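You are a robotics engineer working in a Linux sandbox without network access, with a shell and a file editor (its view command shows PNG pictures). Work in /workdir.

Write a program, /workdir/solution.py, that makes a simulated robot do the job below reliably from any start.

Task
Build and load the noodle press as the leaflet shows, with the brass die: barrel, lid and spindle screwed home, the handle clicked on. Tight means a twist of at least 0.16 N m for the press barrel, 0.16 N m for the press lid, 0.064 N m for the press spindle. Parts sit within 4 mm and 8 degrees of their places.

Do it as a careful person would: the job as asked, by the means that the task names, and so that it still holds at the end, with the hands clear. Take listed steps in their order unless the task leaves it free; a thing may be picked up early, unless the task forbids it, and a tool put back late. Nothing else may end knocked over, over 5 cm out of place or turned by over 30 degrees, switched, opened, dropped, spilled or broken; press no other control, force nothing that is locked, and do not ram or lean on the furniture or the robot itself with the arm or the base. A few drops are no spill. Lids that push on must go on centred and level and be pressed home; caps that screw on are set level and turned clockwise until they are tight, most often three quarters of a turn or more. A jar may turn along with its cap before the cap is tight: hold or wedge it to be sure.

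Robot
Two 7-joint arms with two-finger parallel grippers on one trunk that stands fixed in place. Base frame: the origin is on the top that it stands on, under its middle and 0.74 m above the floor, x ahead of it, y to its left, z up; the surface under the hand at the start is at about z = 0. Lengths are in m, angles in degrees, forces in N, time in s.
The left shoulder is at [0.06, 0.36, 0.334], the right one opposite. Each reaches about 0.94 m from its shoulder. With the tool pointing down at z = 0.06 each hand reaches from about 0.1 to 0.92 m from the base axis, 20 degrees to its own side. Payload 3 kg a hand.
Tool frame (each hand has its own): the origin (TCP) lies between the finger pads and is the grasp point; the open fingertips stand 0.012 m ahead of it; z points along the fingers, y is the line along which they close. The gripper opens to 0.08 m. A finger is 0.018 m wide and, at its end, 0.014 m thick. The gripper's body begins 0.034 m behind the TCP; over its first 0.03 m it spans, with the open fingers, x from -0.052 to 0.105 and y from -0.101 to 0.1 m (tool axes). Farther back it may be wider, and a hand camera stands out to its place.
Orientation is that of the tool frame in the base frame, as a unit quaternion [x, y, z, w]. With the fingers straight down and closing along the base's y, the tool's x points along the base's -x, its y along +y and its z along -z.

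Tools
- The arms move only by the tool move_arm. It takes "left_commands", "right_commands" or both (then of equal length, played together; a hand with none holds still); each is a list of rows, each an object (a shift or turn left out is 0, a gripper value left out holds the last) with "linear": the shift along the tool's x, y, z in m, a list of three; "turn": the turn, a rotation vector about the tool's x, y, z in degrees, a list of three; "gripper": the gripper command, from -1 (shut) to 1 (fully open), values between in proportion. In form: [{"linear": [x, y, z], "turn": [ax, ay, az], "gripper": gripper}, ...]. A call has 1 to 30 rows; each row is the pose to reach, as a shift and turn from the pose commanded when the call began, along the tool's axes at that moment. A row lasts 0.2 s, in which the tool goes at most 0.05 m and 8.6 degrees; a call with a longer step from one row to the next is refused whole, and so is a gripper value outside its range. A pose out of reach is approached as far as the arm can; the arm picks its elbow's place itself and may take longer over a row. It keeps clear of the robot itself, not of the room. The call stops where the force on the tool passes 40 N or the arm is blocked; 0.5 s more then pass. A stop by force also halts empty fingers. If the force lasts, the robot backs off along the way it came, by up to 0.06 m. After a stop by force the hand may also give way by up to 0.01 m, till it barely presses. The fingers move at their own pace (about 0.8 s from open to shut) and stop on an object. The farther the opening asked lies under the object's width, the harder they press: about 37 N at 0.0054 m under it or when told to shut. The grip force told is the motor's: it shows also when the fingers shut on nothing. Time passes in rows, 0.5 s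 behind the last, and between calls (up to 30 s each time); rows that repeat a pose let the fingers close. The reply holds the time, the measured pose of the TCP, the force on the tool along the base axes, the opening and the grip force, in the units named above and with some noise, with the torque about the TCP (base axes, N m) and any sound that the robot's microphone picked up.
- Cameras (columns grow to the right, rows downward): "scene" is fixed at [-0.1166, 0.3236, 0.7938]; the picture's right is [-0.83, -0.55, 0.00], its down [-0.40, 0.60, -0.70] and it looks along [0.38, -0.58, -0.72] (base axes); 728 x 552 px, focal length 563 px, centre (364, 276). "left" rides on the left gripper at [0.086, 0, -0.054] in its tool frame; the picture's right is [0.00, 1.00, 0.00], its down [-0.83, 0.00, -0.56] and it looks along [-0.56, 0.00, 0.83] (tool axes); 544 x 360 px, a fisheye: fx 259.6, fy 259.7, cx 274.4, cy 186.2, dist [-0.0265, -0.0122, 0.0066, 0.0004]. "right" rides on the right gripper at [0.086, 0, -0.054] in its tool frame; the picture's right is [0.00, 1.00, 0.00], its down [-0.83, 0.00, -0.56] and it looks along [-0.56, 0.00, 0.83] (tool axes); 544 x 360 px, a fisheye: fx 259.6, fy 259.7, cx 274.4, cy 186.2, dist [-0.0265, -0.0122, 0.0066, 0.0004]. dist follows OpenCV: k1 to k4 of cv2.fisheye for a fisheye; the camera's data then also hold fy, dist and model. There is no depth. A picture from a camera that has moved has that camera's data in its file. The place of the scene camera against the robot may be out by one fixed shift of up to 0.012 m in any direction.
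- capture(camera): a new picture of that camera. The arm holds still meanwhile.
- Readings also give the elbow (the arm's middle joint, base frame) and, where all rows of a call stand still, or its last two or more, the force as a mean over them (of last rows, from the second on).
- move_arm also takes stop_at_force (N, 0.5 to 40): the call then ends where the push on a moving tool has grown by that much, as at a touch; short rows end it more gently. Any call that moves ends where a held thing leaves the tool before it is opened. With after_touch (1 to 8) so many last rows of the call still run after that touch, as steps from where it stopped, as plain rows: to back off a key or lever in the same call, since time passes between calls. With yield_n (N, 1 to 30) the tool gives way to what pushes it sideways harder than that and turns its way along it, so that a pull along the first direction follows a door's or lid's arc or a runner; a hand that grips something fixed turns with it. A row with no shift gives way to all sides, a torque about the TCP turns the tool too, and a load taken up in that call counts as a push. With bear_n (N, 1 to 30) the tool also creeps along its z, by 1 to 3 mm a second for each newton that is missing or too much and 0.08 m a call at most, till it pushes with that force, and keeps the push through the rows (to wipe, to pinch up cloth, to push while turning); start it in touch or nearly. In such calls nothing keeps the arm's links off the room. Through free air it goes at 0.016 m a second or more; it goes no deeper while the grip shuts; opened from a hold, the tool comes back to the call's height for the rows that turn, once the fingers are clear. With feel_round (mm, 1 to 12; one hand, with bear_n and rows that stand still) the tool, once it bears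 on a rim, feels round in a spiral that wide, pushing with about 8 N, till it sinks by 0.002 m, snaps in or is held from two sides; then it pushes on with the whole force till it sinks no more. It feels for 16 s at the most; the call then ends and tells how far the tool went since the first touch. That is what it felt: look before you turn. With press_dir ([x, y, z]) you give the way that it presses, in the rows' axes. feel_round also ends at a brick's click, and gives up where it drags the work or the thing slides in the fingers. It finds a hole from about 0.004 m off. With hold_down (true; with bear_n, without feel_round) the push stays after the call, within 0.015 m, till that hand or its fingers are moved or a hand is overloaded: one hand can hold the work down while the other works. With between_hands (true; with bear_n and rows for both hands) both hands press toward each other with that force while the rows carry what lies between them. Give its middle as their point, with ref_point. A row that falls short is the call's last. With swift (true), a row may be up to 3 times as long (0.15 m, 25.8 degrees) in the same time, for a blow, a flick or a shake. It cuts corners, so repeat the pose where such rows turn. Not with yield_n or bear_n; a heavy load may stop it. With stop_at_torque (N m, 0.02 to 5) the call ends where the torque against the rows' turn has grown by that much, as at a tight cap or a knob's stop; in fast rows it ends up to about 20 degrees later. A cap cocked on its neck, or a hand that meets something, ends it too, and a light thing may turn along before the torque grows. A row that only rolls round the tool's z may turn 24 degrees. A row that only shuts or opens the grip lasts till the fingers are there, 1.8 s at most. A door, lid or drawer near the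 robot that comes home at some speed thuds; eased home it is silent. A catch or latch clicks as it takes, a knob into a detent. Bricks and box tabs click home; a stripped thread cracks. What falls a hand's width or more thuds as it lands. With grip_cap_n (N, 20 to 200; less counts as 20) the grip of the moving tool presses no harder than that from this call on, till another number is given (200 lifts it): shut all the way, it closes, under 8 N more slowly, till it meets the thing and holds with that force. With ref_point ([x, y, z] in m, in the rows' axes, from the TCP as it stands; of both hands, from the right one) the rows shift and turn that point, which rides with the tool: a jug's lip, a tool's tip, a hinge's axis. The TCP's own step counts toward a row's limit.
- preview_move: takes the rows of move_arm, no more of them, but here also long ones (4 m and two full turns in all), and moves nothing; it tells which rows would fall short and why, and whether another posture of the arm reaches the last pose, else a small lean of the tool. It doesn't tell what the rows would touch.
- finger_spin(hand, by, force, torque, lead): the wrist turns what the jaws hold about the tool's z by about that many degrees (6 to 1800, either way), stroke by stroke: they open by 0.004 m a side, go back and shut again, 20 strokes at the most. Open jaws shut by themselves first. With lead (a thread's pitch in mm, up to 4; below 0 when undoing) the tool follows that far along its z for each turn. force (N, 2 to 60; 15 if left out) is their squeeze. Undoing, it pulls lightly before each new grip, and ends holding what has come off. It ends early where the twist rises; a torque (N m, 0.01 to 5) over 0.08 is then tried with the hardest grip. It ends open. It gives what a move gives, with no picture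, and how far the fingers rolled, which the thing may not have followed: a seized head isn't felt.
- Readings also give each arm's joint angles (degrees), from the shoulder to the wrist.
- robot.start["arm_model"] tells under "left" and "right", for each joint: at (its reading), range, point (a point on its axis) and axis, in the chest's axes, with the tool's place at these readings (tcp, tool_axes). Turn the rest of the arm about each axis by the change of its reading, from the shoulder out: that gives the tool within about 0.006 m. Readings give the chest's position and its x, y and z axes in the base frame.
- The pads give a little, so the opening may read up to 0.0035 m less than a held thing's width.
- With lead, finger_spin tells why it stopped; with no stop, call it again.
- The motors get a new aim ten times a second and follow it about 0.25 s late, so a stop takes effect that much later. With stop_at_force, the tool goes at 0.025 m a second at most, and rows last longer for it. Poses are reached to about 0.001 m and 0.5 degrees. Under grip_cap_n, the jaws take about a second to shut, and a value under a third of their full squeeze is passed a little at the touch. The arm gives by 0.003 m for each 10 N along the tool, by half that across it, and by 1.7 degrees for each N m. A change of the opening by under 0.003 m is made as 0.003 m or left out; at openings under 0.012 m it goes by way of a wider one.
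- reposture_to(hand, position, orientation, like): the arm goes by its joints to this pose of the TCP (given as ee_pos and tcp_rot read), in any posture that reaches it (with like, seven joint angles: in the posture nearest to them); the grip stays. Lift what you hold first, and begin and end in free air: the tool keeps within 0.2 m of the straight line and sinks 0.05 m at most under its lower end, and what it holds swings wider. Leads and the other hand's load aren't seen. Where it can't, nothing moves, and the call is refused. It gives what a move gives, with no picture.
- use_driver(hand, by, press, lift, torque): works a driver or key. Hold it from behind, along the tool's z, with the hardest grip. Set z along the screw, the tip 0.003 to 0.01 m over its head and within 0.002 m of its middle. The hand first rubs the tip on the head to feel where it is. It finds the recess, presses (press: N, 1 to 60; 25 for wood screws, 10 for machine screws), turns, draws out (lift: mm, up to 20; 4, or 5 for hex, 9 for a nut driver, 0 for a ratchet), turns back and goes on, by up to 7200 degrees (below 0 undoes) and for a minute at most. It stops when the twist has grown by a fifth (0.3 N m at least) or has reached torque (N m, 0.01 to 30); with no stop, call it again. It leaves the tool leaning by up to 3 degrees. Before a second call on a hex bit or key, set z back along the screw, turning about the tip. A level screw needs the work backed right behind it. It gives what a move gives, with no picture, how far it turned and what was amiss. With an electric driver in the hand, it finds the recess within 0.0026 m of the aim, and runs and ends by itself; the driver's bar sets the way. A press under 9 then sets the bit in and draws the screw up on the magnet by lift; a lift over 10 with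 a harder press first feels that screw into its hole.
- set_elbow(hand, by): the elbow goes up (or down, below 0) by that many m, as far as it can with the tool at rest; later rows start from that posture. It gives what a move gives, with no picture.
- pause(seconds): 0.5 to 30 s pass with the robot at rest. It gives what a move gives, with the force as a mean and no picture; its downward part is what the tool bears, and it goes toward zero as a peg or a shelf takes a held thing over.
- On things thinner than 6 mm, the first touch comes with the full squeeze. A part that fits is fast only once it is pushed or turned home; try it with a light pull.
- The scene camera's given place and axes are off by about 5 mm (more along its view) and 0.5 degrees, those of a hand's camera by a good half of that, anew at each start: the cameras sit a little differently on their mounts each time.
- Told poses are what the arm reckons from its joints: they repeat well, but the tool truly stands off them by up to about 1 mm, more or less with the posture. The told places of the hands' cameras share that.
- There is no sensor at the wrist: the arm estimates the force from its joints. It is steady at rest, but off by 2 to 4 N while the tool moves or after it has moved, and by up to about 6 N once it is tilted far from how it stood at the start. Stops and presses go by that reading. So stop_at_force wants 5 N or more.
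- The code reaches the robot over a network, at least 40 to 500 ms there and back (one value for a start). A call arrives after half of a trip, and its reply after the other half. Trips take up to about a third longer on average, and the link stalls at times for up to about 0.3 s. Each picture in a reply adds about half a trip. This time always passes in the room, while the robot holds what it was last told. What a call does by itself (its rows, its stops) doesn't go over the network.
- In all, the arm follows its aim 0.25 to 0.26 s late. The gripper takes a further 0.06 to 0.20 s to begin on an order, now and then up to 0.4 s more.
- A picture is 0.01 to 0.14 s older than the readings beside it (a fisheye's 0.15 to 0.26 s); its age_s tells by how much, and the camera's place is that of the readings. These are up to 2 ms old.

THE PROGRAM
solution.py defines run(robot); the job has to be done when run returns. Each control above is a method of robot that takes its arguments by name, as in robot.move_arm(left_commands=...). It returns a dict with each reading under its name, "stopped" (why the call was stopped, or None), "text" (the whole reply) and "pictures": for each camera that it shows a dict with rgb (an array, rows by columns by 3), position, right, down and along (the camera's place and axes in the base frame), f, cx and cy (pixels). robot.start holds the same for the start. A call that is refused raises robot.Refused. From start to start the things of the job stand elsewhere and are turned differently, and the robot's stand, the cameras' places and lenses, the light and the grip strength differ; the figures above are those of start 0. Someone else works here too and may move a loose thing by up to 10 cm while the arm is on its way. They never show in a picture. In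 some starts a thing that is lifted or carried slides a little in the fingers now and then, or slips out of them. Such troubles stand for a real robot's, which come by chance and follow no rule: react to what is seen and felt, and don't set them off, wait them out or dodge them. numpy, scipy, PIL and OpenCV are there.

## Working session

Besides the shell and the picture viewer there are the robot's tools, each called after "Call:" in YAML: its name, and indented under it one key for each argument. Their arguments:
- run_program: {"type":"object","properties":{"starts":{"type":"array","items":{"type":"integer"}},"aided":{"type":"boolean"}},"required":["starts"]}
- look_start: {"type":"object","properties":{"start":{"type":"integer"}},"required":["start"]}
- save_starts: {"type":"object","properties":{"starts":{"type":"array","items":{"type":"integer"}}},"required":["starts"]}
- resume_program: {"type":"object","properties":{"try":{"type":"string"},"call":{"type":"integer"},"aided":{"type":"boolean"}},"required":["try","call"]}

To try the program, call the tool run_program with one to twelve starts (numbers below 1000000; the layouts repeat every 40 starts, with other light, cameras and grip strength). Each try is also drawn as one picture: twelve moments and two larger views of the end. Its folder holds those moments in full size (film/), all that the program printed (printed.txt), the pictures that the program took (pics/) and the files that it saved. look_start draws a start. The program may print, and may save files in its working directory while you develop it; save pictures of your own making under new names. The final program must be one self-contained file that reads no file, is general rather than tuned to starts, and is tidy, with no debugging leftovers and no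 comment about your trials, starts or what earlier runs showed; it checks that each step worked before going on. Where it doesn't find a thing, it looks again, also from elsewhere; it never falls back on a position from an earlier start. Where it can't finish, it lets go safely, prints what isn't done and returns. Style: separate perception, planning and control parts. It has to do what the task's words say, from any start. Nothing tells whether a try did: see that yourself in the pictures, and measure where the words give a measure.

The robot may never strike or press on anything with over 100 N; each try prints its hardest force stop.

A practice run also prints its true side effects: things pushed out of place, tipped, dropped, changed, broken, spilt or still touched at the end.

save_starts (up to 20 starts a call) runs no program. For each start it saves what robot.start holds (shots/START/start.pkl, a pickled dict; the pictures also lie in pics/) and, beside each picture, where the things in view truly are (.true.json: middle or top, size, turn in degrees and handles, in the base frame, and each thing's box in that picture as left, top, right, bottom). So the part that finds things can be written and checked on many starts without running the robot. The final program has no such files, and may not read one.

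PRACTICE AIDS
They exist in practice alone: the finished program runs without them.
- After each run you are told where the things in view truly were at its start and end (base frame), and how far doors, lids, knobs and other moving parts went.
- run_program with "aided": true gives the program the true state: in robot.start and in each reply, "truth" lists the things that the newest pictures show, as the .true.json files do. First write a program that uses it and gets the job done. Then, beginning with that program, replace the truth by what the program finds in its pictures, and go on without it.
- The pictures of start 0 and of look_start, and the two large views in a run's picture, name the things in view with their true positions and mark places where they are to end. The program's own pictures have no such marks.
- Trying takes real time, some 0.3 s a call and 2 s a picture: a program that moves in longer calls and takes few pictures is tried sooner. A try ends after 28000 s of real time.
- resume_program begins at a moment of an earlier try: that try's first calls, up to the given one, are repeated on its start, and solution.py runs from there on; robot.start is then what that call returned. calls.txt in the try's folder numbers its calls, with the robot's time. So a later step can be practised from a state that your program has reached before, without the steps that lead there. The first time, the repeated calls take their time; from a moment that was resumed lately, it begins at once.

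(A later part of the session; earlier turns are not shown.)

Call:
run_program:
  starts: [23,29,63,69,133,134,135,136,137,138,139,140]
  aided: true

```text
start 23: the program ran to its end; ended at 867 s after 378 calls; force stops 0; side effects: none; picture: runs/075_start23/film.png
truly, at the start (base frame, m): rice dough roll middle [0.384, 0.359, 0.034], turned 87.0 degrees; press piston middle [0.259, -0.161, 0.012], turned -87.0 degrees; press barrel middle [0.395, 0.157, 0.027], turned -50.0 degrees; press lid middle [0.235, 0.144, 0.019], turned -67.0 degrees; press spindle middle [0.316, -0.067, 0.056], turned -70.0 degrees; press handle middle [0.399, -0.135, 0.012], turned 88.0 degrees; leaflet middle [0.654, 0.113, 0.133], turned -88.0 degrees; spindle block middle [0.316, -0.067, 0.015], turned 110.0 degrees; dough saucer middle [0.384, 0.359, 0.007], turned 87.0 degrees
truly, at the end (base frame, m): press piston middle [0.31, 0.04, 0.153], turned -87.0 degrees; press barrel middle [0.31, 0.04, 0.108], turned 45.0 degrees; press lid middle [0.31, 0.04, 0.162], turned -52.0 degrees; press spindle middle [0.31, 0.04, 0.217], turned -30.0 degrees; press handle middle [0.31, 0.04, 0.264], turned 91.0 degrees
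Trying again, as the barrel does not sit between the fingers as it should.
The press is built and loaded.

start 29: the program ran to its end; ended at 1161 s after 480 calls; force stops 0; side effects: none; picture: runs/075_start29/film.png
truly, at the start (base frame, m): brass vermicelli die middle [0.375, -0.12, 0.007], turned 83.0 degrees; rice dough roll middle [0.249, 0.185, 0.034], turned 109.0 degrees; press piston middle [0.461, -0.307, 0.012], turned -24.0 degrees; press barrel middle [0.311, 0.008, 0.027], turned 108.0 degrees; press lid middle [0.222, -0.281, 0.019], turned 164.0 degrees; press spindle middle [0.246, -0.37, 0.056], turned -95.0 degrees; press handle middle [0.192, -0.549, 0.012], turned -15.0 degrees; leaflet middle [0.603, -0.033, 0.133], turned -83.0 degrees; spindle block middle [0.246, -0.37, 0.015], turned 85.0 degrees; steel ribbon die middle [0.21, 0.08, 0.007], turned -90.0 degrees; dough saucer middle [0.249, 0.185, 0.007], turned 109.0 degrees
truly, at the end (base frame, m): press barrel middle [0.26, -0.16, 0.108], turned 30.0 degrees; press lid middle [0.26, -0.16, 0.162], turned 164.0 degrees; press spindle middle [0.26, -0.16, 0.217], turned 56.0 degrees; press handle middle [0.26, -0.16, 0.264], turned 89.0 degrees
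Trying again, as the fingers did not get hold of the die.
Trying again, as the die does not sit between the fingers as it should.
Trying again, as the die does not sit between the fingers as it should.
Trying again, as the die does not sit between the fingers as it should.
The press is built and loaded.

start 63: the program ran to its end; ended at 823 s after 338 calls; force stops 0; side effects: none; picture: runs/075_start63/film.png
truly, at the start (base frame, m): rice dough roll middle [0.384, 0.359, 0.034], turned 87.0 degrees; press piston middle [0.259, -0.161, 0.012], turned -87.0 degrees; press barrel middle [0.395, 0.157, 0.027], turned -50.0 degrees; press spindle middle [0.316, -0.067, 0.056], turned -70.0 degrees; press handle middle [0.399, -0.135, 0.012], turned 88.0 degrees; leaflet middle [0.654, 0.113, 0.133], turned -88.0 degrees; dough saucer middle [0.384, 0.359, 0.007], turned 87.0 degrees; gas knob middle [0.475, 0.53, 0.014], turned -135.0 degrees; inner cap middle [0.39, 0.535, 0.007], turned -90.0 degrees
truly, at the end (base frame, m): press piston middle [0.31, 0.04, 0.153], turned -87.0 degrees; press barrel middle [0.31, 0.04, 0.108], turned 169.0 degrees; press lid middle [0.31, 0.04, 0.162], turned -52.0 degrees; press spindle middle [0.31, 0.04, 0.217], turned 29.0 degrees; press handle middle [0.31, 0.04, 0.264], turned 91.0 degrees
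The press is built and loaded.

start 69: the program ran to its end; ended at 1149 s after 431 calls; force stops 0; side effects: none; picture: runs/075_start69/film.png
truly, at the start (base frame, m): brass vermicelli die middle [0.375, -0.12, 0.007], turned 83.0 degrees; rice dough roll middle [0.249, 0.185, 0.034], turned 109.0 degrees; press piston middle [0.461, -0.307, 0.012], turned -24.0 degrees; press barrel middle [0.311, 0.008, 0.027], turned 108.0 degrees; press lid middle [0.222, -0.281, 0.019], turned 164.0 degrees; press spindle middle [0.246, -0.37, 0.056], turned -95.0 degrees; press handle middle [0.192, -0.549, 0.012], turned -15.0 degrees; leaflet middle [0.603, -0.033, 0.133], turned -83.0 degrees; spindle block middle [0.246, -0.37, 0.015], turned 85.0 degrees; steel ribbon die middle [0.21, 0.08, 0.007], turned -90.0 degrees; dough saucer middle [0.249, 0.185, 0.007], turned 109.0 degrees
truly, at the end (base frame, m): press barrel middle [0.26, -0.16, 0.108], turned 30.0 degrees; press lid middle [0.26, -0.16, 0.162], turned -106.0 degrees; press spindle middle [0.26, -0.16, 0.217], turned 60.0 degrees; press handle middle [0.26, -0.16, 0.264], turned 90.0 degrees
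Trying again, as the lid slipped out of the fingers.
The press is built and loaded.

start 133: the program ran to its end; ended at 984 s after 414 calls; force stops 0; side effects: none; picture: runs/075_start133/film.png
truly, at the start (base frame, m): brass vermicelli die middle [0.286, 0.091, 0.007], turned 99.0 degrees; rice dough roll middle [0.394, 0.238, 0.034], turned 93.0 degrees; press piston middle [0.442, 0.075, 0.012], turned 166.0 degrees; press barrel middle [0.411, -0.113, 0.027], turned 33.0 degrees; press lid middle [0.224, -0.275, 0.019], turned -35.0 degrees; press spindle middle [0.442, -0.246, 0.056], turned -66.0 degrees; press handle middle [0.249, -0.407, 0.012], turned 57.0 degrees; leaflet middle [0.656, -0.12, 0.133], turned -95.0 degrees; spindle block middle [0.442, -0.246, 0.015], turned 114.0 degrees; dough saucer middle [0.394, 0.238, 0.007], turned 93.0 degrees
truly, at the end (base frame, m): press barrel middle [0.31, -0.06, 0.108], turned -162.0 degrees; press lid middle [0.31, -0.06, 0.162], turned -20.0 degrees; press spindle middle [0.31, -0.06, 0.217], turned 19.0 degrees; press handle middle [0.31, -0.06, 0.264], turned 90.0 degrees
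Trying again, as the dough slipped out of the fingers.
Trying again, as the handle slipped out of the fingers.
The press is built and loaded.

start 134: the program ran to its end; ended at 876 s after 357 calls; force stops 0; side effects: none; picture: runs/075_start134/film.png
truly, at the start (base frame, m): rice dough roll middle [0.393, 0.082, 0.034], turned 100.0 degrees; press piston middle [0.289, -0.523, 0.012], turned -107.0 degrees; press barrel middle [0.147, -0.207, 0.027], turned -88.0 degrees; press lid middle [0.421, -0.428, 0.019], turned 109.0 degrees; press spindle middle [0.319, -0.388, 0.056], turned -113.0 degrees; press handle middle [0.559, -0.545, 0.012], turned 170.0 degrees; leaflet middle [0.615, -0.077, 0.133], turned -98.0 degrees; spindle block middle [0.319, -0.388, 0.015], turned 67.0 degrees; dough saucer middle [0.393, 0.082, 0.007], turned 100.0 degrees; steel ribbon die middle [0.26, 0.03, 0.007], turned -90.0 degrees
truly, at the end (base frame, m): press barrel middle [0.31, -0.21, 0.108], turned 29.0 degrees; press lid middle [0.31, -0.21, 0.162], turned 138.0 degrees; press spindle middle [0.31, -0.21, 0.217], turned -1.0 degrees; press handle middle [0.31, -0.21, 0.264], turned -89.0 degrees
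The press is built and loaded.

start 135: the program ran to its end; ended at 983 s after 404 calls; force stops 0; side effects: none; picture: runs/075_start135/film.png
truly, at the start (base frame, m): brass vermicelli die middle [0.125, 0.023, 0.007], turned 148.0 degrees; rice dough roll middle [0.453, 0.453, 0.034], turned 83.0 degrees; press piston middle [0.146, 0.159, 0.012], turned 67.0 degrees; press barrel middle [0.347, 0.148, 0.027], turned 46.0 degrees; press lid middle [0.272, -0.209, 0.019], turned -61.0 degrees; press spindle middle [0.342, -0.002, 0.056], turned -94.0 degrees; press handle middle [0.377, -0.173, 0.012], turned 73.0 degrees; leaflet middle [0.566, 0.125, 0.133], turned -89.0 degrees; spindle block middle [0.342, -0.002, 0.015], turned 86.0 degrees
truly, at the end (base frame, m): press barrel middle [0.26, 0.19, 0.108], turned -30.0 degrees; press lid middle [0.26, 0.19, 0.162], turned 28.0 degrees; press spindle middle [0.26, 0.19, 0.217], turned -31.0 degrees; press handle middle [0.26, 0.19, 0.264], turned 91.0 degrees
Trying again, as the fingers did not get hold of the dough.
The press is built and loaded.

start 136: the program ran to its end; ended at 781 s after 328 calls; force stops 0; side effects: none; picture: runs/075_start136/film.png
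truly, at the start (base frame, m): brass vermicelli die middle [0.377, 0.02, 0.007], turned 128.0 degrees; rice dough roll middle [0.336, 0.235, 0.034], turned 76.0 degrees; press piston middle [0.195, -0.19, 0.012], turned -71.0 degrees; press barrel middle [0.457, -0.095, 0.027], turned 57.0 degrees; press lid middle [0.376, -0.21, 0.019], turned 114.0 degrees; press spindle middle [0.309, -0.33, 0.056], turned -114.0 degrees; press handle middle [0.428, -0.465, 0.012], turned 157.0 degrees; leaflet middle [0.63, -0.101, 0.133], turned -89.0 degrees; spindle block middle [0.309, -0.33, 0.015], turned 66.0 degrees; steel ribbon die middle [0.26, 0.13, 0.007], turned -90.0 degrees; dough saucer middle [0.336, 0.235, 0.007], turned 76.0 degrees
truly, at the end (base frame, m): press barrel middle [0.31, -0.11, 0.108], turned 179.0 degrees; press lid middle [0.31, -0.11, 0.162], turned 84.0 degrees; press spindle middle [0.31, -0.11, 0.217], turned -2.0 degrees; press handle middle [0.31, -0.11, 0.264], turned -90.0 degrees
The press is built and loaded.

start 137: the program ran to its end; ended at 843 s after 353 calls; force stops 0; side effects: none; picture: runs/075_start137/film.png
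truly, at the start (base frame, m): brass vermicelli die middle [0.362, 0.011, 0.007], turned -87.0 degrees; rice dough roll middle [0.378, 0.182, 0.034], turned 67.0 degrees; press piston middle [0.387, -0.266, 0.012], turned 35.0 degrees; press barrel middle [0.158, 0.129, 0.027], turned -39.0 degrees; press lid middle [0.385, -0.131, 0.019], turned 134.0 degrees; press spindle middle [0.245, -0.214, 0.056], turned -112.0 degrees; press handle middle [0.281, -0.372, 0.012], turned -63.0 degrees; leaflet middle [0.665, 0.028, 0.133], turned -89.0 degrees; dough saucer middle [0.378, 0.182, 0.007], turned 67.0 degrees
truly, at the end (base frame, m): press barrel middle [0.31, -0.06, 0.108], turned 121.0 degrees; press lid middle [0.31, -0.06, 0.162], turned 51.0 degrees; press spindle middle [0.31, -0.06, 0.217], turned 15.0 degrees; press handle middle [0.31, -0.06, 0.264], turned -89.0 degrees
Trying again, as the lid slipped out of the fingers.
The press is built and loaded.

start 138: the program ran to its end; ended at 854 s after 338 calls; force stops 0; side effects: none; picture: runs/075_start138/film.png
truly, at the start (base frame, m): brass vermicelli die middle [0.515, 0.201, 0.007], turned -82.0 degrees; rice dough roll middle [0.457, 0.374, 0.034], turned 59.0 degrees; press piston middle [0.342, -0.123, 0.012], turned 35.0 degrees; press barrel middle [0.29, 0.256, 0.027], turned 15.0 degrees; press lid middle [0.445, 0.123, 0.019], turned 89.0 degrees; press spindle middle [0.314, 0.016, 0.056], turned -51.0 degrees; press handle middle [0.302, -0.227, 0.012], turned 176.0 degrees; leaflet middle [0.662, 0.064, 0.133], turned -92.0 degrees; dough saucer middle [0.457, 0.374, 0.007], turned 59.0 degrees; spindle block middle [0.314, 0.016, 0.015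], turned 129.0 degrees; steel ribbon die middle [0.26, 0.38, 0.007], turned -90.0 degrees
truly, at the end (base frame, m): press barrel middle [0.31, 0.14, 0.108], turned -45.0 degrees; press lid middle [0.31, 0.14, 0.162], turned 13.0 degrees; press spindle middle [0.31, 0.14, 0.217], turned -9.0 degrees; press handle middle [0.31, 0.14, 0.264], turned -90.0 degrees
The press is built and loaded.

start 139: the program ran to its end; ended at 880 s after 358 calls; force stops 0; side effects: none; picture: runs/075_start139/film.png
truly, at the start (base frame, m): brass vermicelli die middle [0.414, 0.212, 0.007], turned -55.0 degrees; rice dough roll middle [0.381, 0.521, 0.034], turned 117.0 degrees; press piston middle [0.411, 0.054, 0.012], turned 56.0 degrees; press barrel middle [0.278, 0.267, 0.027], turned 151.0 degrees; press lid middle [0.235, -0.163, 0.019], turned -156.0 degrees; press spindle middle [0.314, -0.007, 0.056], turned -110.0 degrees; press handle middle [0.149, 0.076, 0.012], turned -108.0 degrees; leaflet middle [0.598, 0.244, 0.133], turned -92.0 degrees; dough saucer middle [0.381, 0.521, 0.007], turned 117.0 degrees
truly, at the end (base frame, m): press barrel middle [0.26, 0.19, 0.108], turned -30.0 degrees; press lid middle [0.26, 0.19, 0.162], turned -111.0 degrees; press spindle middle [0.26, 0.19, 0.217], turned -30.0 degrees; press handle middle [0.26, 0.19, 0.264], turned -90.0 degrees
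The press is built and loaded.

start 140: the program ran to its end; ended at 889 s after 327 calls; force stops 0; side effects: none; picture: runs/075_start140/film.png
truly, at the start (base frame, m): brass vermicelli die middle [0.476, 0.22, 0.007], turned 51.0 degrees; rice dough roll middle [0.423, 0.415, 0.034], turned 81.0 degrees; press piston middle [0.45, -0.302, 0.012], turned 72.0 degrees; press barrel middle [0.335, 0.281, 0.027], turned -132.0 degrees; press lid middle [0.265, -0.21, 0.019], turned -52.0 degrees; press spindle middle [0.382, -0.08, 0.056], turned -73.0 degrees; press handle middle [0.446, -0.186, 0.012], turned -11.0 degrees; leaflet middle [0.625, 0.221, 0.133], turned -89.0 degrees; spindle block middle [0.382, -0.08, 0.015], turned 107.0 degrees
truly, at the end (base frame, m): press piston middle [0.31, 0.14, 0.153], turned 117.0 degrees; press barrel middle [0.31, 0.14, 0.108], turned -28.0 degrees; press lid middle [0.31, 0.14, 0.162], turned -22.0 degrees; press spindle middle [0.31, 0.14, 0.217], turned 43.0 degrees; press handle middle [0.31, 0.14, 0.264], turned 90.0 degrees
The press is built and loaded.
```

```bash
cd /workdir && cat dev/tr.sh && W=190 dev/tr.sh 075:29 0 90
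```

```text
#!/bin/sh
# tr.sh 030:1 [from] [to]
cut -c1-${W:-170} /workdir/runs/$(echo $1 | sed 's/:/_start/')/trace.txt | grep -v reposture | awk -v a=${2:-0} -v b=${3:-99999} '$1>=a && $1<=b'
  61.9  see 7 barrel 0.00 False err [-102.2, 64.7, 19.0] tilt 0/93
```

```bash
cd /workdir && cat src/e_job.py
```

```text
# =============================================================================================
# The job
# =============================================================================================

class Lookout:
    """Takes the cameras where they are needed, and keeps the scene up to date."""

    MOST_LEAN = 3.0
    SWEEPS = ((0.35, 0), (0.45, 40), (0.38, -40))

    def __init__(self, scene, planner, mover):
        self.scene, self.planner, self.mover = scene, planner, mover
        self.finder = Finder(scene)
        self.elusive = set()   # the parts that have proved hard to see

    def view_from(self, arm, pose):
        self.mover.travel(arm, pose)
        return arm.view()

    def accept(self, name, sighting):
        """Note a sighting if it is good enough."""
        if sighting.score < (KINDS[name].faintest if name in self.elusive else KINDS[name].least):
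            return False
        self.scene.things[name] = sighting.pose
        clutter = self.scene.clutter
        if clutter and clutter.clearance(foot_of(name, sighting.pose)) < 0:
            self.scene.clutter = clutter.without(cones_of(name, sighting.pose))
        return True

    def spot(self, name, chart, expected=None):
        """Look for a part on a chart, and for what it stands in.  Returns whether it was found."""
        if name in CARRIERS:
            carrier = CARRIERS[name][0]
            self.accept(carrier, self.finder.find(carrier, chart, self.scene.things.get(carrier)))
        return self.accept(name, self.finder.find(name, chart, expected))

    def sweep(self, ahead, swing):
        """Views of the whole table, half of them by each hand."""
        views = []
        for arm in self.mover.ready_first:
            own = [self.view_from(arm, frame((ahead, arm.side * y, 0.36),
                                             hand_axes((swing - 90) * arm.side, -21)))
                   for y in (-0.04, 0.14, 0.32, 0.5)]
            arm.eye.wood = wood_tone(own)
            views += own
        return views

    def survey(self):
        """Find everything on the table, and learn how each camera sits on its hand."""
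        views = []
        for sweep in self.SWEEPS:
            views += self.sweep(*sweep)
            chart = Chart(views)
            if all([self.accept(name, self.finder.find(name, chart))
                    for name in KINDS if name not in self.scene.things]):
                break
        if "stand" not in self.scene.things:
            raise Trouble("the stand is not to be seen")
        known = self.scene.fixed + self.scene.guards + self.scene.cones(KINDS)
        self.scene.clutter = Clutter(chart, known)
        self.calibrate()
        for name, pose in list(self.scene.things.items()):
            if name != "stand":
                self.accept(name, self.finder.settle(name, pose, views))

    def calibrate(self):
        neck, views = apply(self.scene.things["stand"], 0.06 * UP), []
        for arm in self.mover.ready_first:
            for swing, reach in ((-90, 0.155), (0, 0.155), (0, 0.22), (90, 0.155), (45, 0.29)):
                pose = self.planner.viewpoint(arm, neck, reach, swing - 90 * arm.side)
                if pose is not None:
                    views.append(self.view_from(arm, pose))
        self.scene.things["stand"], support = calibrate(self.scene.things["stand"], views)
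        if support < 0.3:
            raise Trouble("the cameras can't make out the stand")

    def views_of(self, place, reach, lean):
        """Views of a place from two sides, by the hand that is already out if it can."""
        for arm in self.mover.ready_first:
            poses = [self.planner.viewpoint(arm, place, reach, swing - 60 * arm.side, lean, 45)
                     for swing in (-50, 50)]
            if all(pose is not None for pose in poses):
                return [self.view_from(arm, pose) for pose in poses]
        return []

    def review(self, chart, near, sought):
        """Look again for the loose things around a place; the sought part may have pushed them."""
        for name in KINDS:
            pose = self.scene.things.get(name)
            if name in (sought, *self.scene.press) or pose is None:
                continue
            if np.linalg.norm((middle_of(name, pose) - near)[:2]) < 0.17:
                sighting = Finder(self.scene.without(sought)).find(name, chart, pose)
                if sighting.score > KINDS[name].lookalike:
                    self.accept(name, sighting)

    def search(self, name, near=None, expected=None):
        """Find a part that is not where it was thought to be, first nearby and then everywhere."""
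        views = [] if near is None else self.views_of((*near[:2], 0.0), 0.35, -20)
        if views:
            chart = Chart(views, near, (0.2, 0.2))
            self.review(chart, near, name)
            if self.spot(name, chart, expected):
                return
        if near is not None and self.search_press(name):
            return
        for sweep in self.SWEEPS:
            views += self.sweep(*sweep)
            if self.spot(name, Chart(views)):
                return
        self.elusive.add(name)
        raise Trouble(f"the {name} is not to be seen")

    def search_press(self, name):
        """Look for a part on the press, in its place or caught on the rim."""
        part = PARTS[name]
        poses = [self.scene.on_axis(height, HANDLE_YAW) for height in (part.home, part.rim)]
        views = self.views_of(middle_of(name, poses[1]), 0.2, 0)
        if not views:
            return False
        best = max((self.finder.on_press(name, pose, views) for pose in poses),
                   key=lambda sighting: sighting.score)
        if name == "dough" and best.score < 0.2 and self.finder.loaded(views[0]):
            best = Sighting(poses[0], 1.0)
        if best.score < 0.2:
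            return False
        self.scene.things[name] = best.pose
        if (best.pose[2, 3] < (part.rim + part.seat) / 2 + 0.001
                and (name != "barrel" or tilt_of(best.pose) < self.MOST_LEAN)):
            self.scene.mount(name, best.pose)
        return True

    def confirm(self, arm, name):
        """Look closely for a part where it was last seen.  Returns whether it is still there; if
        not, it is searched for."""
        before = self.scene.things[name]
        seen = self.spot(name, Chart([arm.view()], middle_of(name, before), (0.12, 0.12)), before)
        now = self.scene.things[name]
        if seen and np.linalg.norm(middle_of(name, now) - middle_of(name, before)) < 0.015:
            return True
        self.search(name, middle_of(name, now), now if seen else None)
        return False

    def askew(self, arm, name):
        """Whether the hand's camera shows a tall part leaning on its seat on the press."""
        sighting = self.finder.leaning(name, arm.view())
        return sighting.support < 0.2 or tilt_of(sighting.pose) > self.MOST_LEAN

    def at_home(self, arm, name):
        """Whether a part is all the way down in its place on the press, as the hand over it sees
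        it; where that view leaves doubt, the part is looked at from two sides."""
        view = arm.view()
        if name == "dough":
            return self.finder.loaded(view)
        home = self.scene.on_axis(PARTS[name].home, heading(self.scene.things[name][:3, 0]))
        sighting = self.finder.on_press(name, home, [view])
        if sighting.support < 0.25:
            views = self.views_of(middle_of(name, home), 0.2, 0)
            sighting = self.finder.on_press(name, home, views or [view])
        return sighting.support > 0.25 and abs(sighting.pose[2, 3] - home[2, 3]) < 0.003


class Handler:
    """Picks parts up, carries them and sets them down."""

    OFFSETS = [np.zeros(3)] + [radius * level(first + angle)
                               for radius, first in ((0.0018, 0), (0.0032, 30))
                               for angle in (0, 180, 60, 240, 120, 300)]

    def __init__(self, scene, planner, mover, lookout):
        self.scene, self.planner, self.mover, self.lookout = scene, planner, mover, lookout
        self.finder = lookout.finder

    def bring(self, name):
        """Take a part to its place on the press, by way of the table if it has to be regripped."""
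        for _ in range(5):
            transfer = self.take(name)
            arm, goal = transfer.grasp.arm, transfer.goal
            if transfer.rest is None:
                self.set_in(arm, goal)
                return
            self.lay_down(arm, goal)
            self.lookout.search(name, goal[:3, 3], transfer.rest)
        raise Trouble(f"the {name} could not be turned upright")

    def take(self, name):
        """Look closely at a part and pick it up.  Returns the transfer that this begins."""
        if name not in self.scene.things:
            self.lookout.search(name)
        for _ in range(6):
            if name in self.scene.press:
                raise Trouble(f"the {name} has turned up on the press")
            transfer = self.planner.transfer(name)
            if transfer is None:
                self.shove(name)
                continue
            if self.approach(transfer.grasp):
                self.close_on(transfer.grasp)
                return transfer
        self.lookout.elusive.add(name)
        raise Trouble(f"the {name} keeps turning up elsewhere")

    def approach(self, grasp):
        """Hover over a part and look again.  Returns whether the grasp, slightly corrected, still
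        holds good."""
        arm, name, planned = grasp.arm, grasp.name, grasp.tool
        self.planner.failures.append(planned)
        self.mover.travel(arm, shifted(planned, Planner.HOVER * UP))
        if not self.lookout.confirm(arm, name):
            return False
        grasp.tool = self.scene.things[name] @ np.linalg.inv(grasp.in_hand)
        if not self.planner.allows(grasp, planned):
            self.planner.failures.pop()
            return False
        return arm.reaches([grasp.tool, shifted(grasp.tool, (Planner.HOVER + 0.02) * UP)])

    def shove(self, name):
        """Shift a part that the fingers can't get around out into the open."""
        shove = self.planner.shove(name)
        arm, tool, place = shove.arm, shove.tool, middle_of(name, self.scene.things[name])
        back = -Planner.HOVER * tool[:3, 2]
        self.mover.travel(arm, shifted(tool, back + 0.012 * UP))
        arm.open_to(0.08)
        if not self.lookout.confirm(arm, name):
            return
        arm.open_to(Planner.SHOVE_OPENING)
        if shove.on_top:
            arm.ease(shifted(tool, 0.007 * UP))
            if arm.feel(tool[2, 3] - 0.012, 5):
                arm.wipe(shove.shift, 4)
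        elif arm.ease(tool):
            arm.ease(shifted(tool, shove.shift))
            arm.move(shifted(arm.aim, -0.005 * unit(shove.shift)))
        arm.move(shifted(arm.aim, back + 0.012 * UP), 0.02)
        self.lookout.search(name, place + shove.shift)

    def close_on(self, grasp):
        """Go down around a part, grip it, see that it sits between the fingers, and lift it."""
        arm, name, pose = grasp.arm, grasp.name, self.scene.things[grasp.name]
        arm.open_to(grasp.opening)
        arm.descend(grasp.tool)
        width, squeeze = grasp.width, 0.0023 + 0.0003 * len(self.planner.failures)
        if not (arm.grip_softly(width, squeeze) if name == "dough" else arm.grip(width)):
            raise Trouble(f"the fingers did not get hold of the {name}")
        closing = grasp.tool[:3, 1]
        pose = shifted(pose, (arm.pose - grasp.tool)[:3, 3] @ closing * closing)
        tcp, square = arm.pose[:3, 3], unit(np.cross(closing, pose[:3, 2]))
        if pose[2, 2] > 0.9:   # the flat pads straighten a part that leans toward one of them
            pose = frame(tcp, turn(square, np.degrees(closing @ pose[:3, 2]))) @ frame(-tcp) @ pose
        grasp.view = arm.view()
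        if name != "dough":
            sighting = self.finder.gripped(name, pose, grasp.view)
            if sighting.support < 0.15 or distance(sighting.pose, pose) > 0.0045:
                raise Trouble(f"the {name} does not sit between the fingers as it should")
        grasp.in_hand, arm.grasp = np.linalg.inv(arm.pose) @ pose, grasp
        arm.rise(0.04)

    def carry(self, arm, goal):
        """Take the held part to a pose.  Returns how it sits in the fingers there."""
        grasp = arm.grasp
        self.mover.travel(arm, goal @ np.linalg.inv(grasp.in_hand))
        self.planner.failures.clear()
        return self.seating(arm)

    def seating(self, arm):
        """The held part's pose in the tool's frame, allowing for how it has slid since the grip."""
        grasp, view = arm.grasp, arm.view()
        slide = self.finder.slide(grasp.name, grasp.in_hand, grasp.view, view)
        if slide.support < 0.08:
            raise Trouble(f"the {grasp.name} has shifted too far in the fingers")
        in_hand = grasp.in_hand if alike(slide.pose, grasp.in_hand, 0.0008, 1.5) else slide.pose
        if grasp.name == "spindle":
            hanging = self.finder.hanging("spindle", arm.pose @ in_hand, view)
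            if hanging.support > 0.25 and angle_between(hanging.pose, arm.pose @ in_hand) > 4.5:
                return np.linalg.inv(arm.pose) @ hanging.pose
        return in_hand

    def lay_down(self, arm, goal):
        grasp = arm.grasp
        tool = goal @ np.linalg.inv(self.carry(arm, shifted(goal, 0.04 * UP)))
        arm.move(shifted(tool, 0.01 * UP), 0.01)
        arm.feel(tool[2, 3] - (0 if grasp.name == "dough" else 0.001), 6)
        arm.release(grasp.opening, Planner.HOVER)

    def set_in(self, arm, goal):
        """Lower the held part into its place, feeling for it if it catches on the rim."""
        name, part = arm.grasp.name, PARTS[arm.grasp.name]
        depth = part.rim - part.seat
        beyond = 0 if name in ("dough", "piston") else 0.006
        headroom = 0.02 + (STUB_SLIDE if name == "spindle" else 0)
        in_hand = self.carry(arm, shifted(goal, (depth + headroom) * UP))
        for offset in self.OFFSETS:
            seated = shifted(goal, offset) @ np.linalg.inv(in_hand)
            above = shifted(seated, (depth + 0.004) * UP)
            arm.move_exactly(above)
            arm.feel(seated[2, 3] - beyond, part.push)
            if name == "spindle":
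                entered = self.start_thread(arm, above, in_hand)
            else:
                inside = seated[2, 3] + min(depth - 0.002, 0.006)
                if arm.pose[2, 3] > inside and name != "dough" and not offset.any():
                    arm.feel_round(part.push)
                entered = arm.pose[2, 3] < inside
            if entered:
                self.scene.mount(name, goal)
                arm.release(arm.grasp.width + 0.012, 0.05)
                return
            arm.move(shifted(above, 0.012 * UP), 0.01)
            in_hand = self.seating(arm)
        raise Trouble(f"the {name} does not go into its place")

    def start_thread(self, arm, above, in_hand):
        """Turn the spindle by hand, and try with a light pull whether its thread has caught."""
        arm.orbit((arm.pose @ in_hand)[:3, 3], STARTING_TURN, 5)
        if arm.tug():
            return True
        arm.rise(0.015)
        self.mover.travel(arm, shifted(above, 0.012 * UP))
        return False

    def let_go(self, arm):
        """Put down whatever the hand holds, by feel, and lift the hand clear."""
        grasp = arm.grasp
        if grasp and arm.holds():
            arm.back_off(0.02)
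            goal, beyond = self.scene.things[grasp.name], 0.0
            if grasp.name == "spindle":
                way = self.planner.way_down(grasp)
                goal, beyond, self.scene.things[grasp.name] = way.goal, 0.02, way.rest
            tool = goal @ np.linalg.inv(grasp.in_hand)
            self.mover.travel(arm, shifted(tool, 0.04 * UP))
            arm.feel(tool[2, 3] - beyond, 6, step=0.003)
        arm.open_to(arm.gap + 0.016)
        arm.back_off(np.clip(0.36 - arm.aim[2, 3], 0, Planner.HOVER))


class Job:
    """Builds the press, part by part, and checks every step."""

    ATTEMPTS = 9

    def __init__(self, robot):
        self.link = Link(robot)
        self.arms = [Arm(self.link, name) for name in ("left", "right")]
        self.scene = Scene([arm.kinematics.shoulder for arm in self.arms])
        self.planner = Planner(self.scene, self.arms)
        self.mover = Mover(self.planner, self.arms)
        self.lookout = Lookout(self.scene, self.planner, self.mover)
        self.handler = Handler(self.scene, self.planner, self.mover, self.lookout)

    def run(self):
        missing = list(PARTS)
        try:
            for arm in self.arms:
                arm.open_to(0.08)
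                arm.rise(max(0.36 - arm.aim[2, 3], 0))
            self.lookout.survey()
            while missing:
                self.fit(missing[0])
                del missing[0]
        except Exception as trouble:   # whatever it is, the hands have to come clear
            print(f"Stopped, as {trouble}.")
        self.withdraw()
        print(f"Not fitted: {', '.join(missing)}." if missing else "The press is built and loaded.")

    def withdraw(self):
        for arm in self.arms:
            try:
                if not arm.parked:
                    self.handler.let_go(arm)
                    self.mover.park(arm)
            except Trouble as trouble:
                print(f"The {arm.name} arm stays where it is, as {trouble}.")

    def fit(self, name):
        for attempt in range(self.ATTEMPTS):
            try:
                if attempt:
                    self.recover(name)
                if name not in self.scene.press:
                    self.handler.bring(name)
                self.secure(name)
                return
            except Trouble as trouble:
                print(f"Trying again, as {trouble}.")
        raise Trouble(f"the {name} could not be fitted")

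    def recover(self, name):
        """Free the hand, and find out where the part is now."""
        arm = self.mover.ready_first[0]
        lost_at = arm.pose if arm.grasp and not arm.holds() else None
        if not arm.parked:
            self.handler.let_go(arm)
        last = self.scene.things.get(name) if lost_at is None else lost_at
        if name in self.scene.press:
            self.scene.press.remove(name)
        if last is not None and self.scene.over_press(last) and self.lookout.search_press(name):
            return
        self.lookout.search(name, None if last is None else last[:3, 3])

    def secure(self, name):
        """Make a part that has been set in fast, and see that it is home."""
        if PARTS[name].pitch:
            self.screw_home(name)
        elif name == "handle":
            self.click_on()
        elif name == "die":
            self.tamp(name)
        if not self.lookout.at_home(self.look_down_on(name), name):
            if PARTS[name].pitch:
                self.unscrew(name)
            elif name == "piston":
                self.tamp(name)
            raise Trouble(f"the {name} is not all the way home")
        self.scene.things[name][2, 3] = PARTS[name].home

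    def look_down_on(self, name):
        """An arm whose camera is over a part on the press."""
        arm = self.mover.ready_first[0]
        if not self.scene.over_press(arm.aim) or tilt_of(arm.aim) < 140:
            arm, tool = self.planner.from_above(name, self.mover.ready_first)
            self.mover.travel(arm, shifted(tool, 0.05 * UP))
        return arm

    def reach_around(self, name):
        """Put a hand's open fingers around a part that sits on the press.  Returns the arm."""
        arm, tool = self.planner.from_above(name, self.mover.ready_first)
        self.mover.travel(arm, shifted(tool, 0.05 * UP))
        if name == "barrel" and self.lookout.askew(arm, name):
            raise Trouble("the barrel stands askew on the stand")
        arm.open_to(PARTS[name].width + 0.028)
        arm.descend(tool)
        return arm

    def tamp(self, name):
        """Push a part that may stick in its seat down with the fingertips."""
        part = PARTS[name]
        arm, tool = self.planner.from_above(name, self.mover.ready_first)
        self.mover.travel(arm, shifted(tool, 0.05 * UP))
        arm.open_to(Planner.SHOVE_OPENING)
        down = part.seat + KINDS[name].height + FINGERTIP
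        arm.feel(down - 0.003 * (name == "die"), part.push)
        if name == "die" and arm.pose[2, 3] > down + 0.0018:
            arm.feel_round(part.push)
        proud = arm.pose[2, 3] > down + 0.0018
        arm.rise(0.03)
        arm.open_to(part.width + 0.012)
        if proud:
            raise Trouble(f"the {name} stands proud of its seat")

    def leave(self, arm, name):
        arm.release(PARTS[name].width + 0.016, 0.05)

    def screw_home(self, name):
        part, arm = PARTS[name], self.reach_around(name)
        tight = any(arm.spin(0.43 * part.thread, part.pitch, part.torque) for _ in range(3))
        self.leave(arm, name)
        if not tight:
            raise Trouble(f"the {name} does not get tight")

    def unscrew(self, name):
        """Back a part off that has jammed on its thread, and leave it level on its seat."""
        part, arm = PARTS[name], self.reach_around(name)
        arm.spin(-part.thread, -part.pitch, 2 * part.torque)
        arm.feel(arm.aim[2, 3] - 0.006, part.push)
        self.leave(arm, name)

    def click_on(self):
        """Turn the handle crosswise, press it down, and try it with a light pull."""
        part, pose = PARTS["handle"], self.scene.things["handle"]
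        arm = self.reach_around("handle")
        if not arm.grip(part.width):
            raise Trouble("the fingers did not get hold of the handle")
        sighting = self.lookout.finder.on_press("handle", pose, [arm.view()])
        bar = (sighting.pose if sighting.support > 0.25 else pose)[:3, 0]
        swing = wrap(HANDLE_YAW - heading(bar), 180)
        arm.move(frame(arm.aim[:3, 3], turn(UP, swing) @ arm.aim[:3, :3]))
        pose[:3, :3] = turn(UP, HANDLE_YAW)
        start = arm.aim
        arm.feel(start[2, 3] - 0.02, 32)
        arm.move(shifted(start, (arm.pose[2, 3] - start[2, 3]) * UP))
        fast = arm.tug()
        self.leave(arm, "handle")
        if not fast:
            raise Trouble("the handle did not click on")


def run(robot):
    Job(robot).run()
```

```bash
cd /workdir && W=200 dev/tr.sh 075:29 90 420
```

```text
 127.4  see 15 barrel 0.00 False err [7.0, 9.7, 19.0] tilt 180/93
 266.3  press [258.8, -159.7, 0.0] [0.0, -0.0, -2.9] [3.8, 0.5, 0.5]
 266.3 FIT die
 266.3  plan die left press lean 0->0 open 0.062 cost 2.0 cpu 0.5
 273.8  see 34 die 0.75 True err [-2.1, -0.6, 0.0] tilt 0/0
 288.8   grip False 0.0 21.1 [372.9, -121.2, 17.7] [0.2, -0.6, 1.2]
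 288.8 TROUBLE the fingers did not get hold of the die
 288.8 RECOVER die [0.373, -0.121, 0.018]
 301.7  see 36 barrel 0.38 True err [-1.6, -0.0, 0.7] tilt 93/93
 301.7  see 36 die 0.69 True err [-1.6, -0.6, 0.0] tilt 0/0
 301.7  plan die left press lean 10->10 open 0.051 cost 3.8 cpu 1.0
 310.9  see 37 die 0.70 True err [-1.8, -1.0, 0.0] tilt 0/0
 324.2  gripped 38 0.00/1.00 moved [0.0, 0.0, 0.0] 0.0 deg err [-0.3, -1.3, -0.0] tilt 0/0 gap 0.0433 
 324.2 TROUBLE the die does not sit between the fingers as it should
 324.2 RECOVER die [0.311, -0.083, 0.02]
 338.0  see 40 barrel 0.38 True err [-1.2, 0.2, 0.7] tilt 93/93
 338.0  see 40 die 0.75 True err [-1.3, 0.3, 0.0] tilt 0/0
 338.0  plan die left press lean 15->15 open 0.062 cost 6.8 cpu 0.3
 346.4  see 41 die 0.70 True err [-1.6, -0.4, 0.0] tilt 0/0
 356.5  gripped 42 0.00/1.00 moved [0.0, 0.0, 0.0] 0.0 deg err [-0.3, -1.0, 0.0] tilt 0/0 gap 0.0432 
 356.5 TROUBLE the die does not sit between the fingers as it should
 356.5 RECOVER die [0.31, -0.081, 0.02]
 370.7  see 44 barrel 0.36 True err [-1.1, 0.1, 0.7] tilt 93/93
 370.7  see 44 die 0.74 True err [-1.3, -0.0, 0.0] tilt 0/0
 370.7  plan die left press lean 5->5 open 0.051 cost 4.8 cpu 1.2
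 378.9  see 45 die 0.72 True err [-1.6, -1.1, 0.0] tilt 0/0
 390.3  gripped 46 0.00/1.00 moved [0.0, 0.0, 0.0] 0.0 deg err [0.4, -1.1, 0.0] tilt 0/0 gap 0.0433 
 390.3 TROUBLE the die does not sit between the fingers as it should
 390.3 RECOVER die [0.308, -0.082, 0.019]
 403.7  see 48 barrel 0.37 True err [-1.0, 0.2, 0.7] tilt 93/93
 403.7  see 48 die 0.73 True err [-0.5, 0.2, 0.0] tilt 0/0
 403.7  plan die left press lean 5->5 open 0.051 cost 5.7 cpu 1.3
 413.4  see 49 die 0.77 True err [-1.6, -0.5, 0.0] tilt 0/0
```

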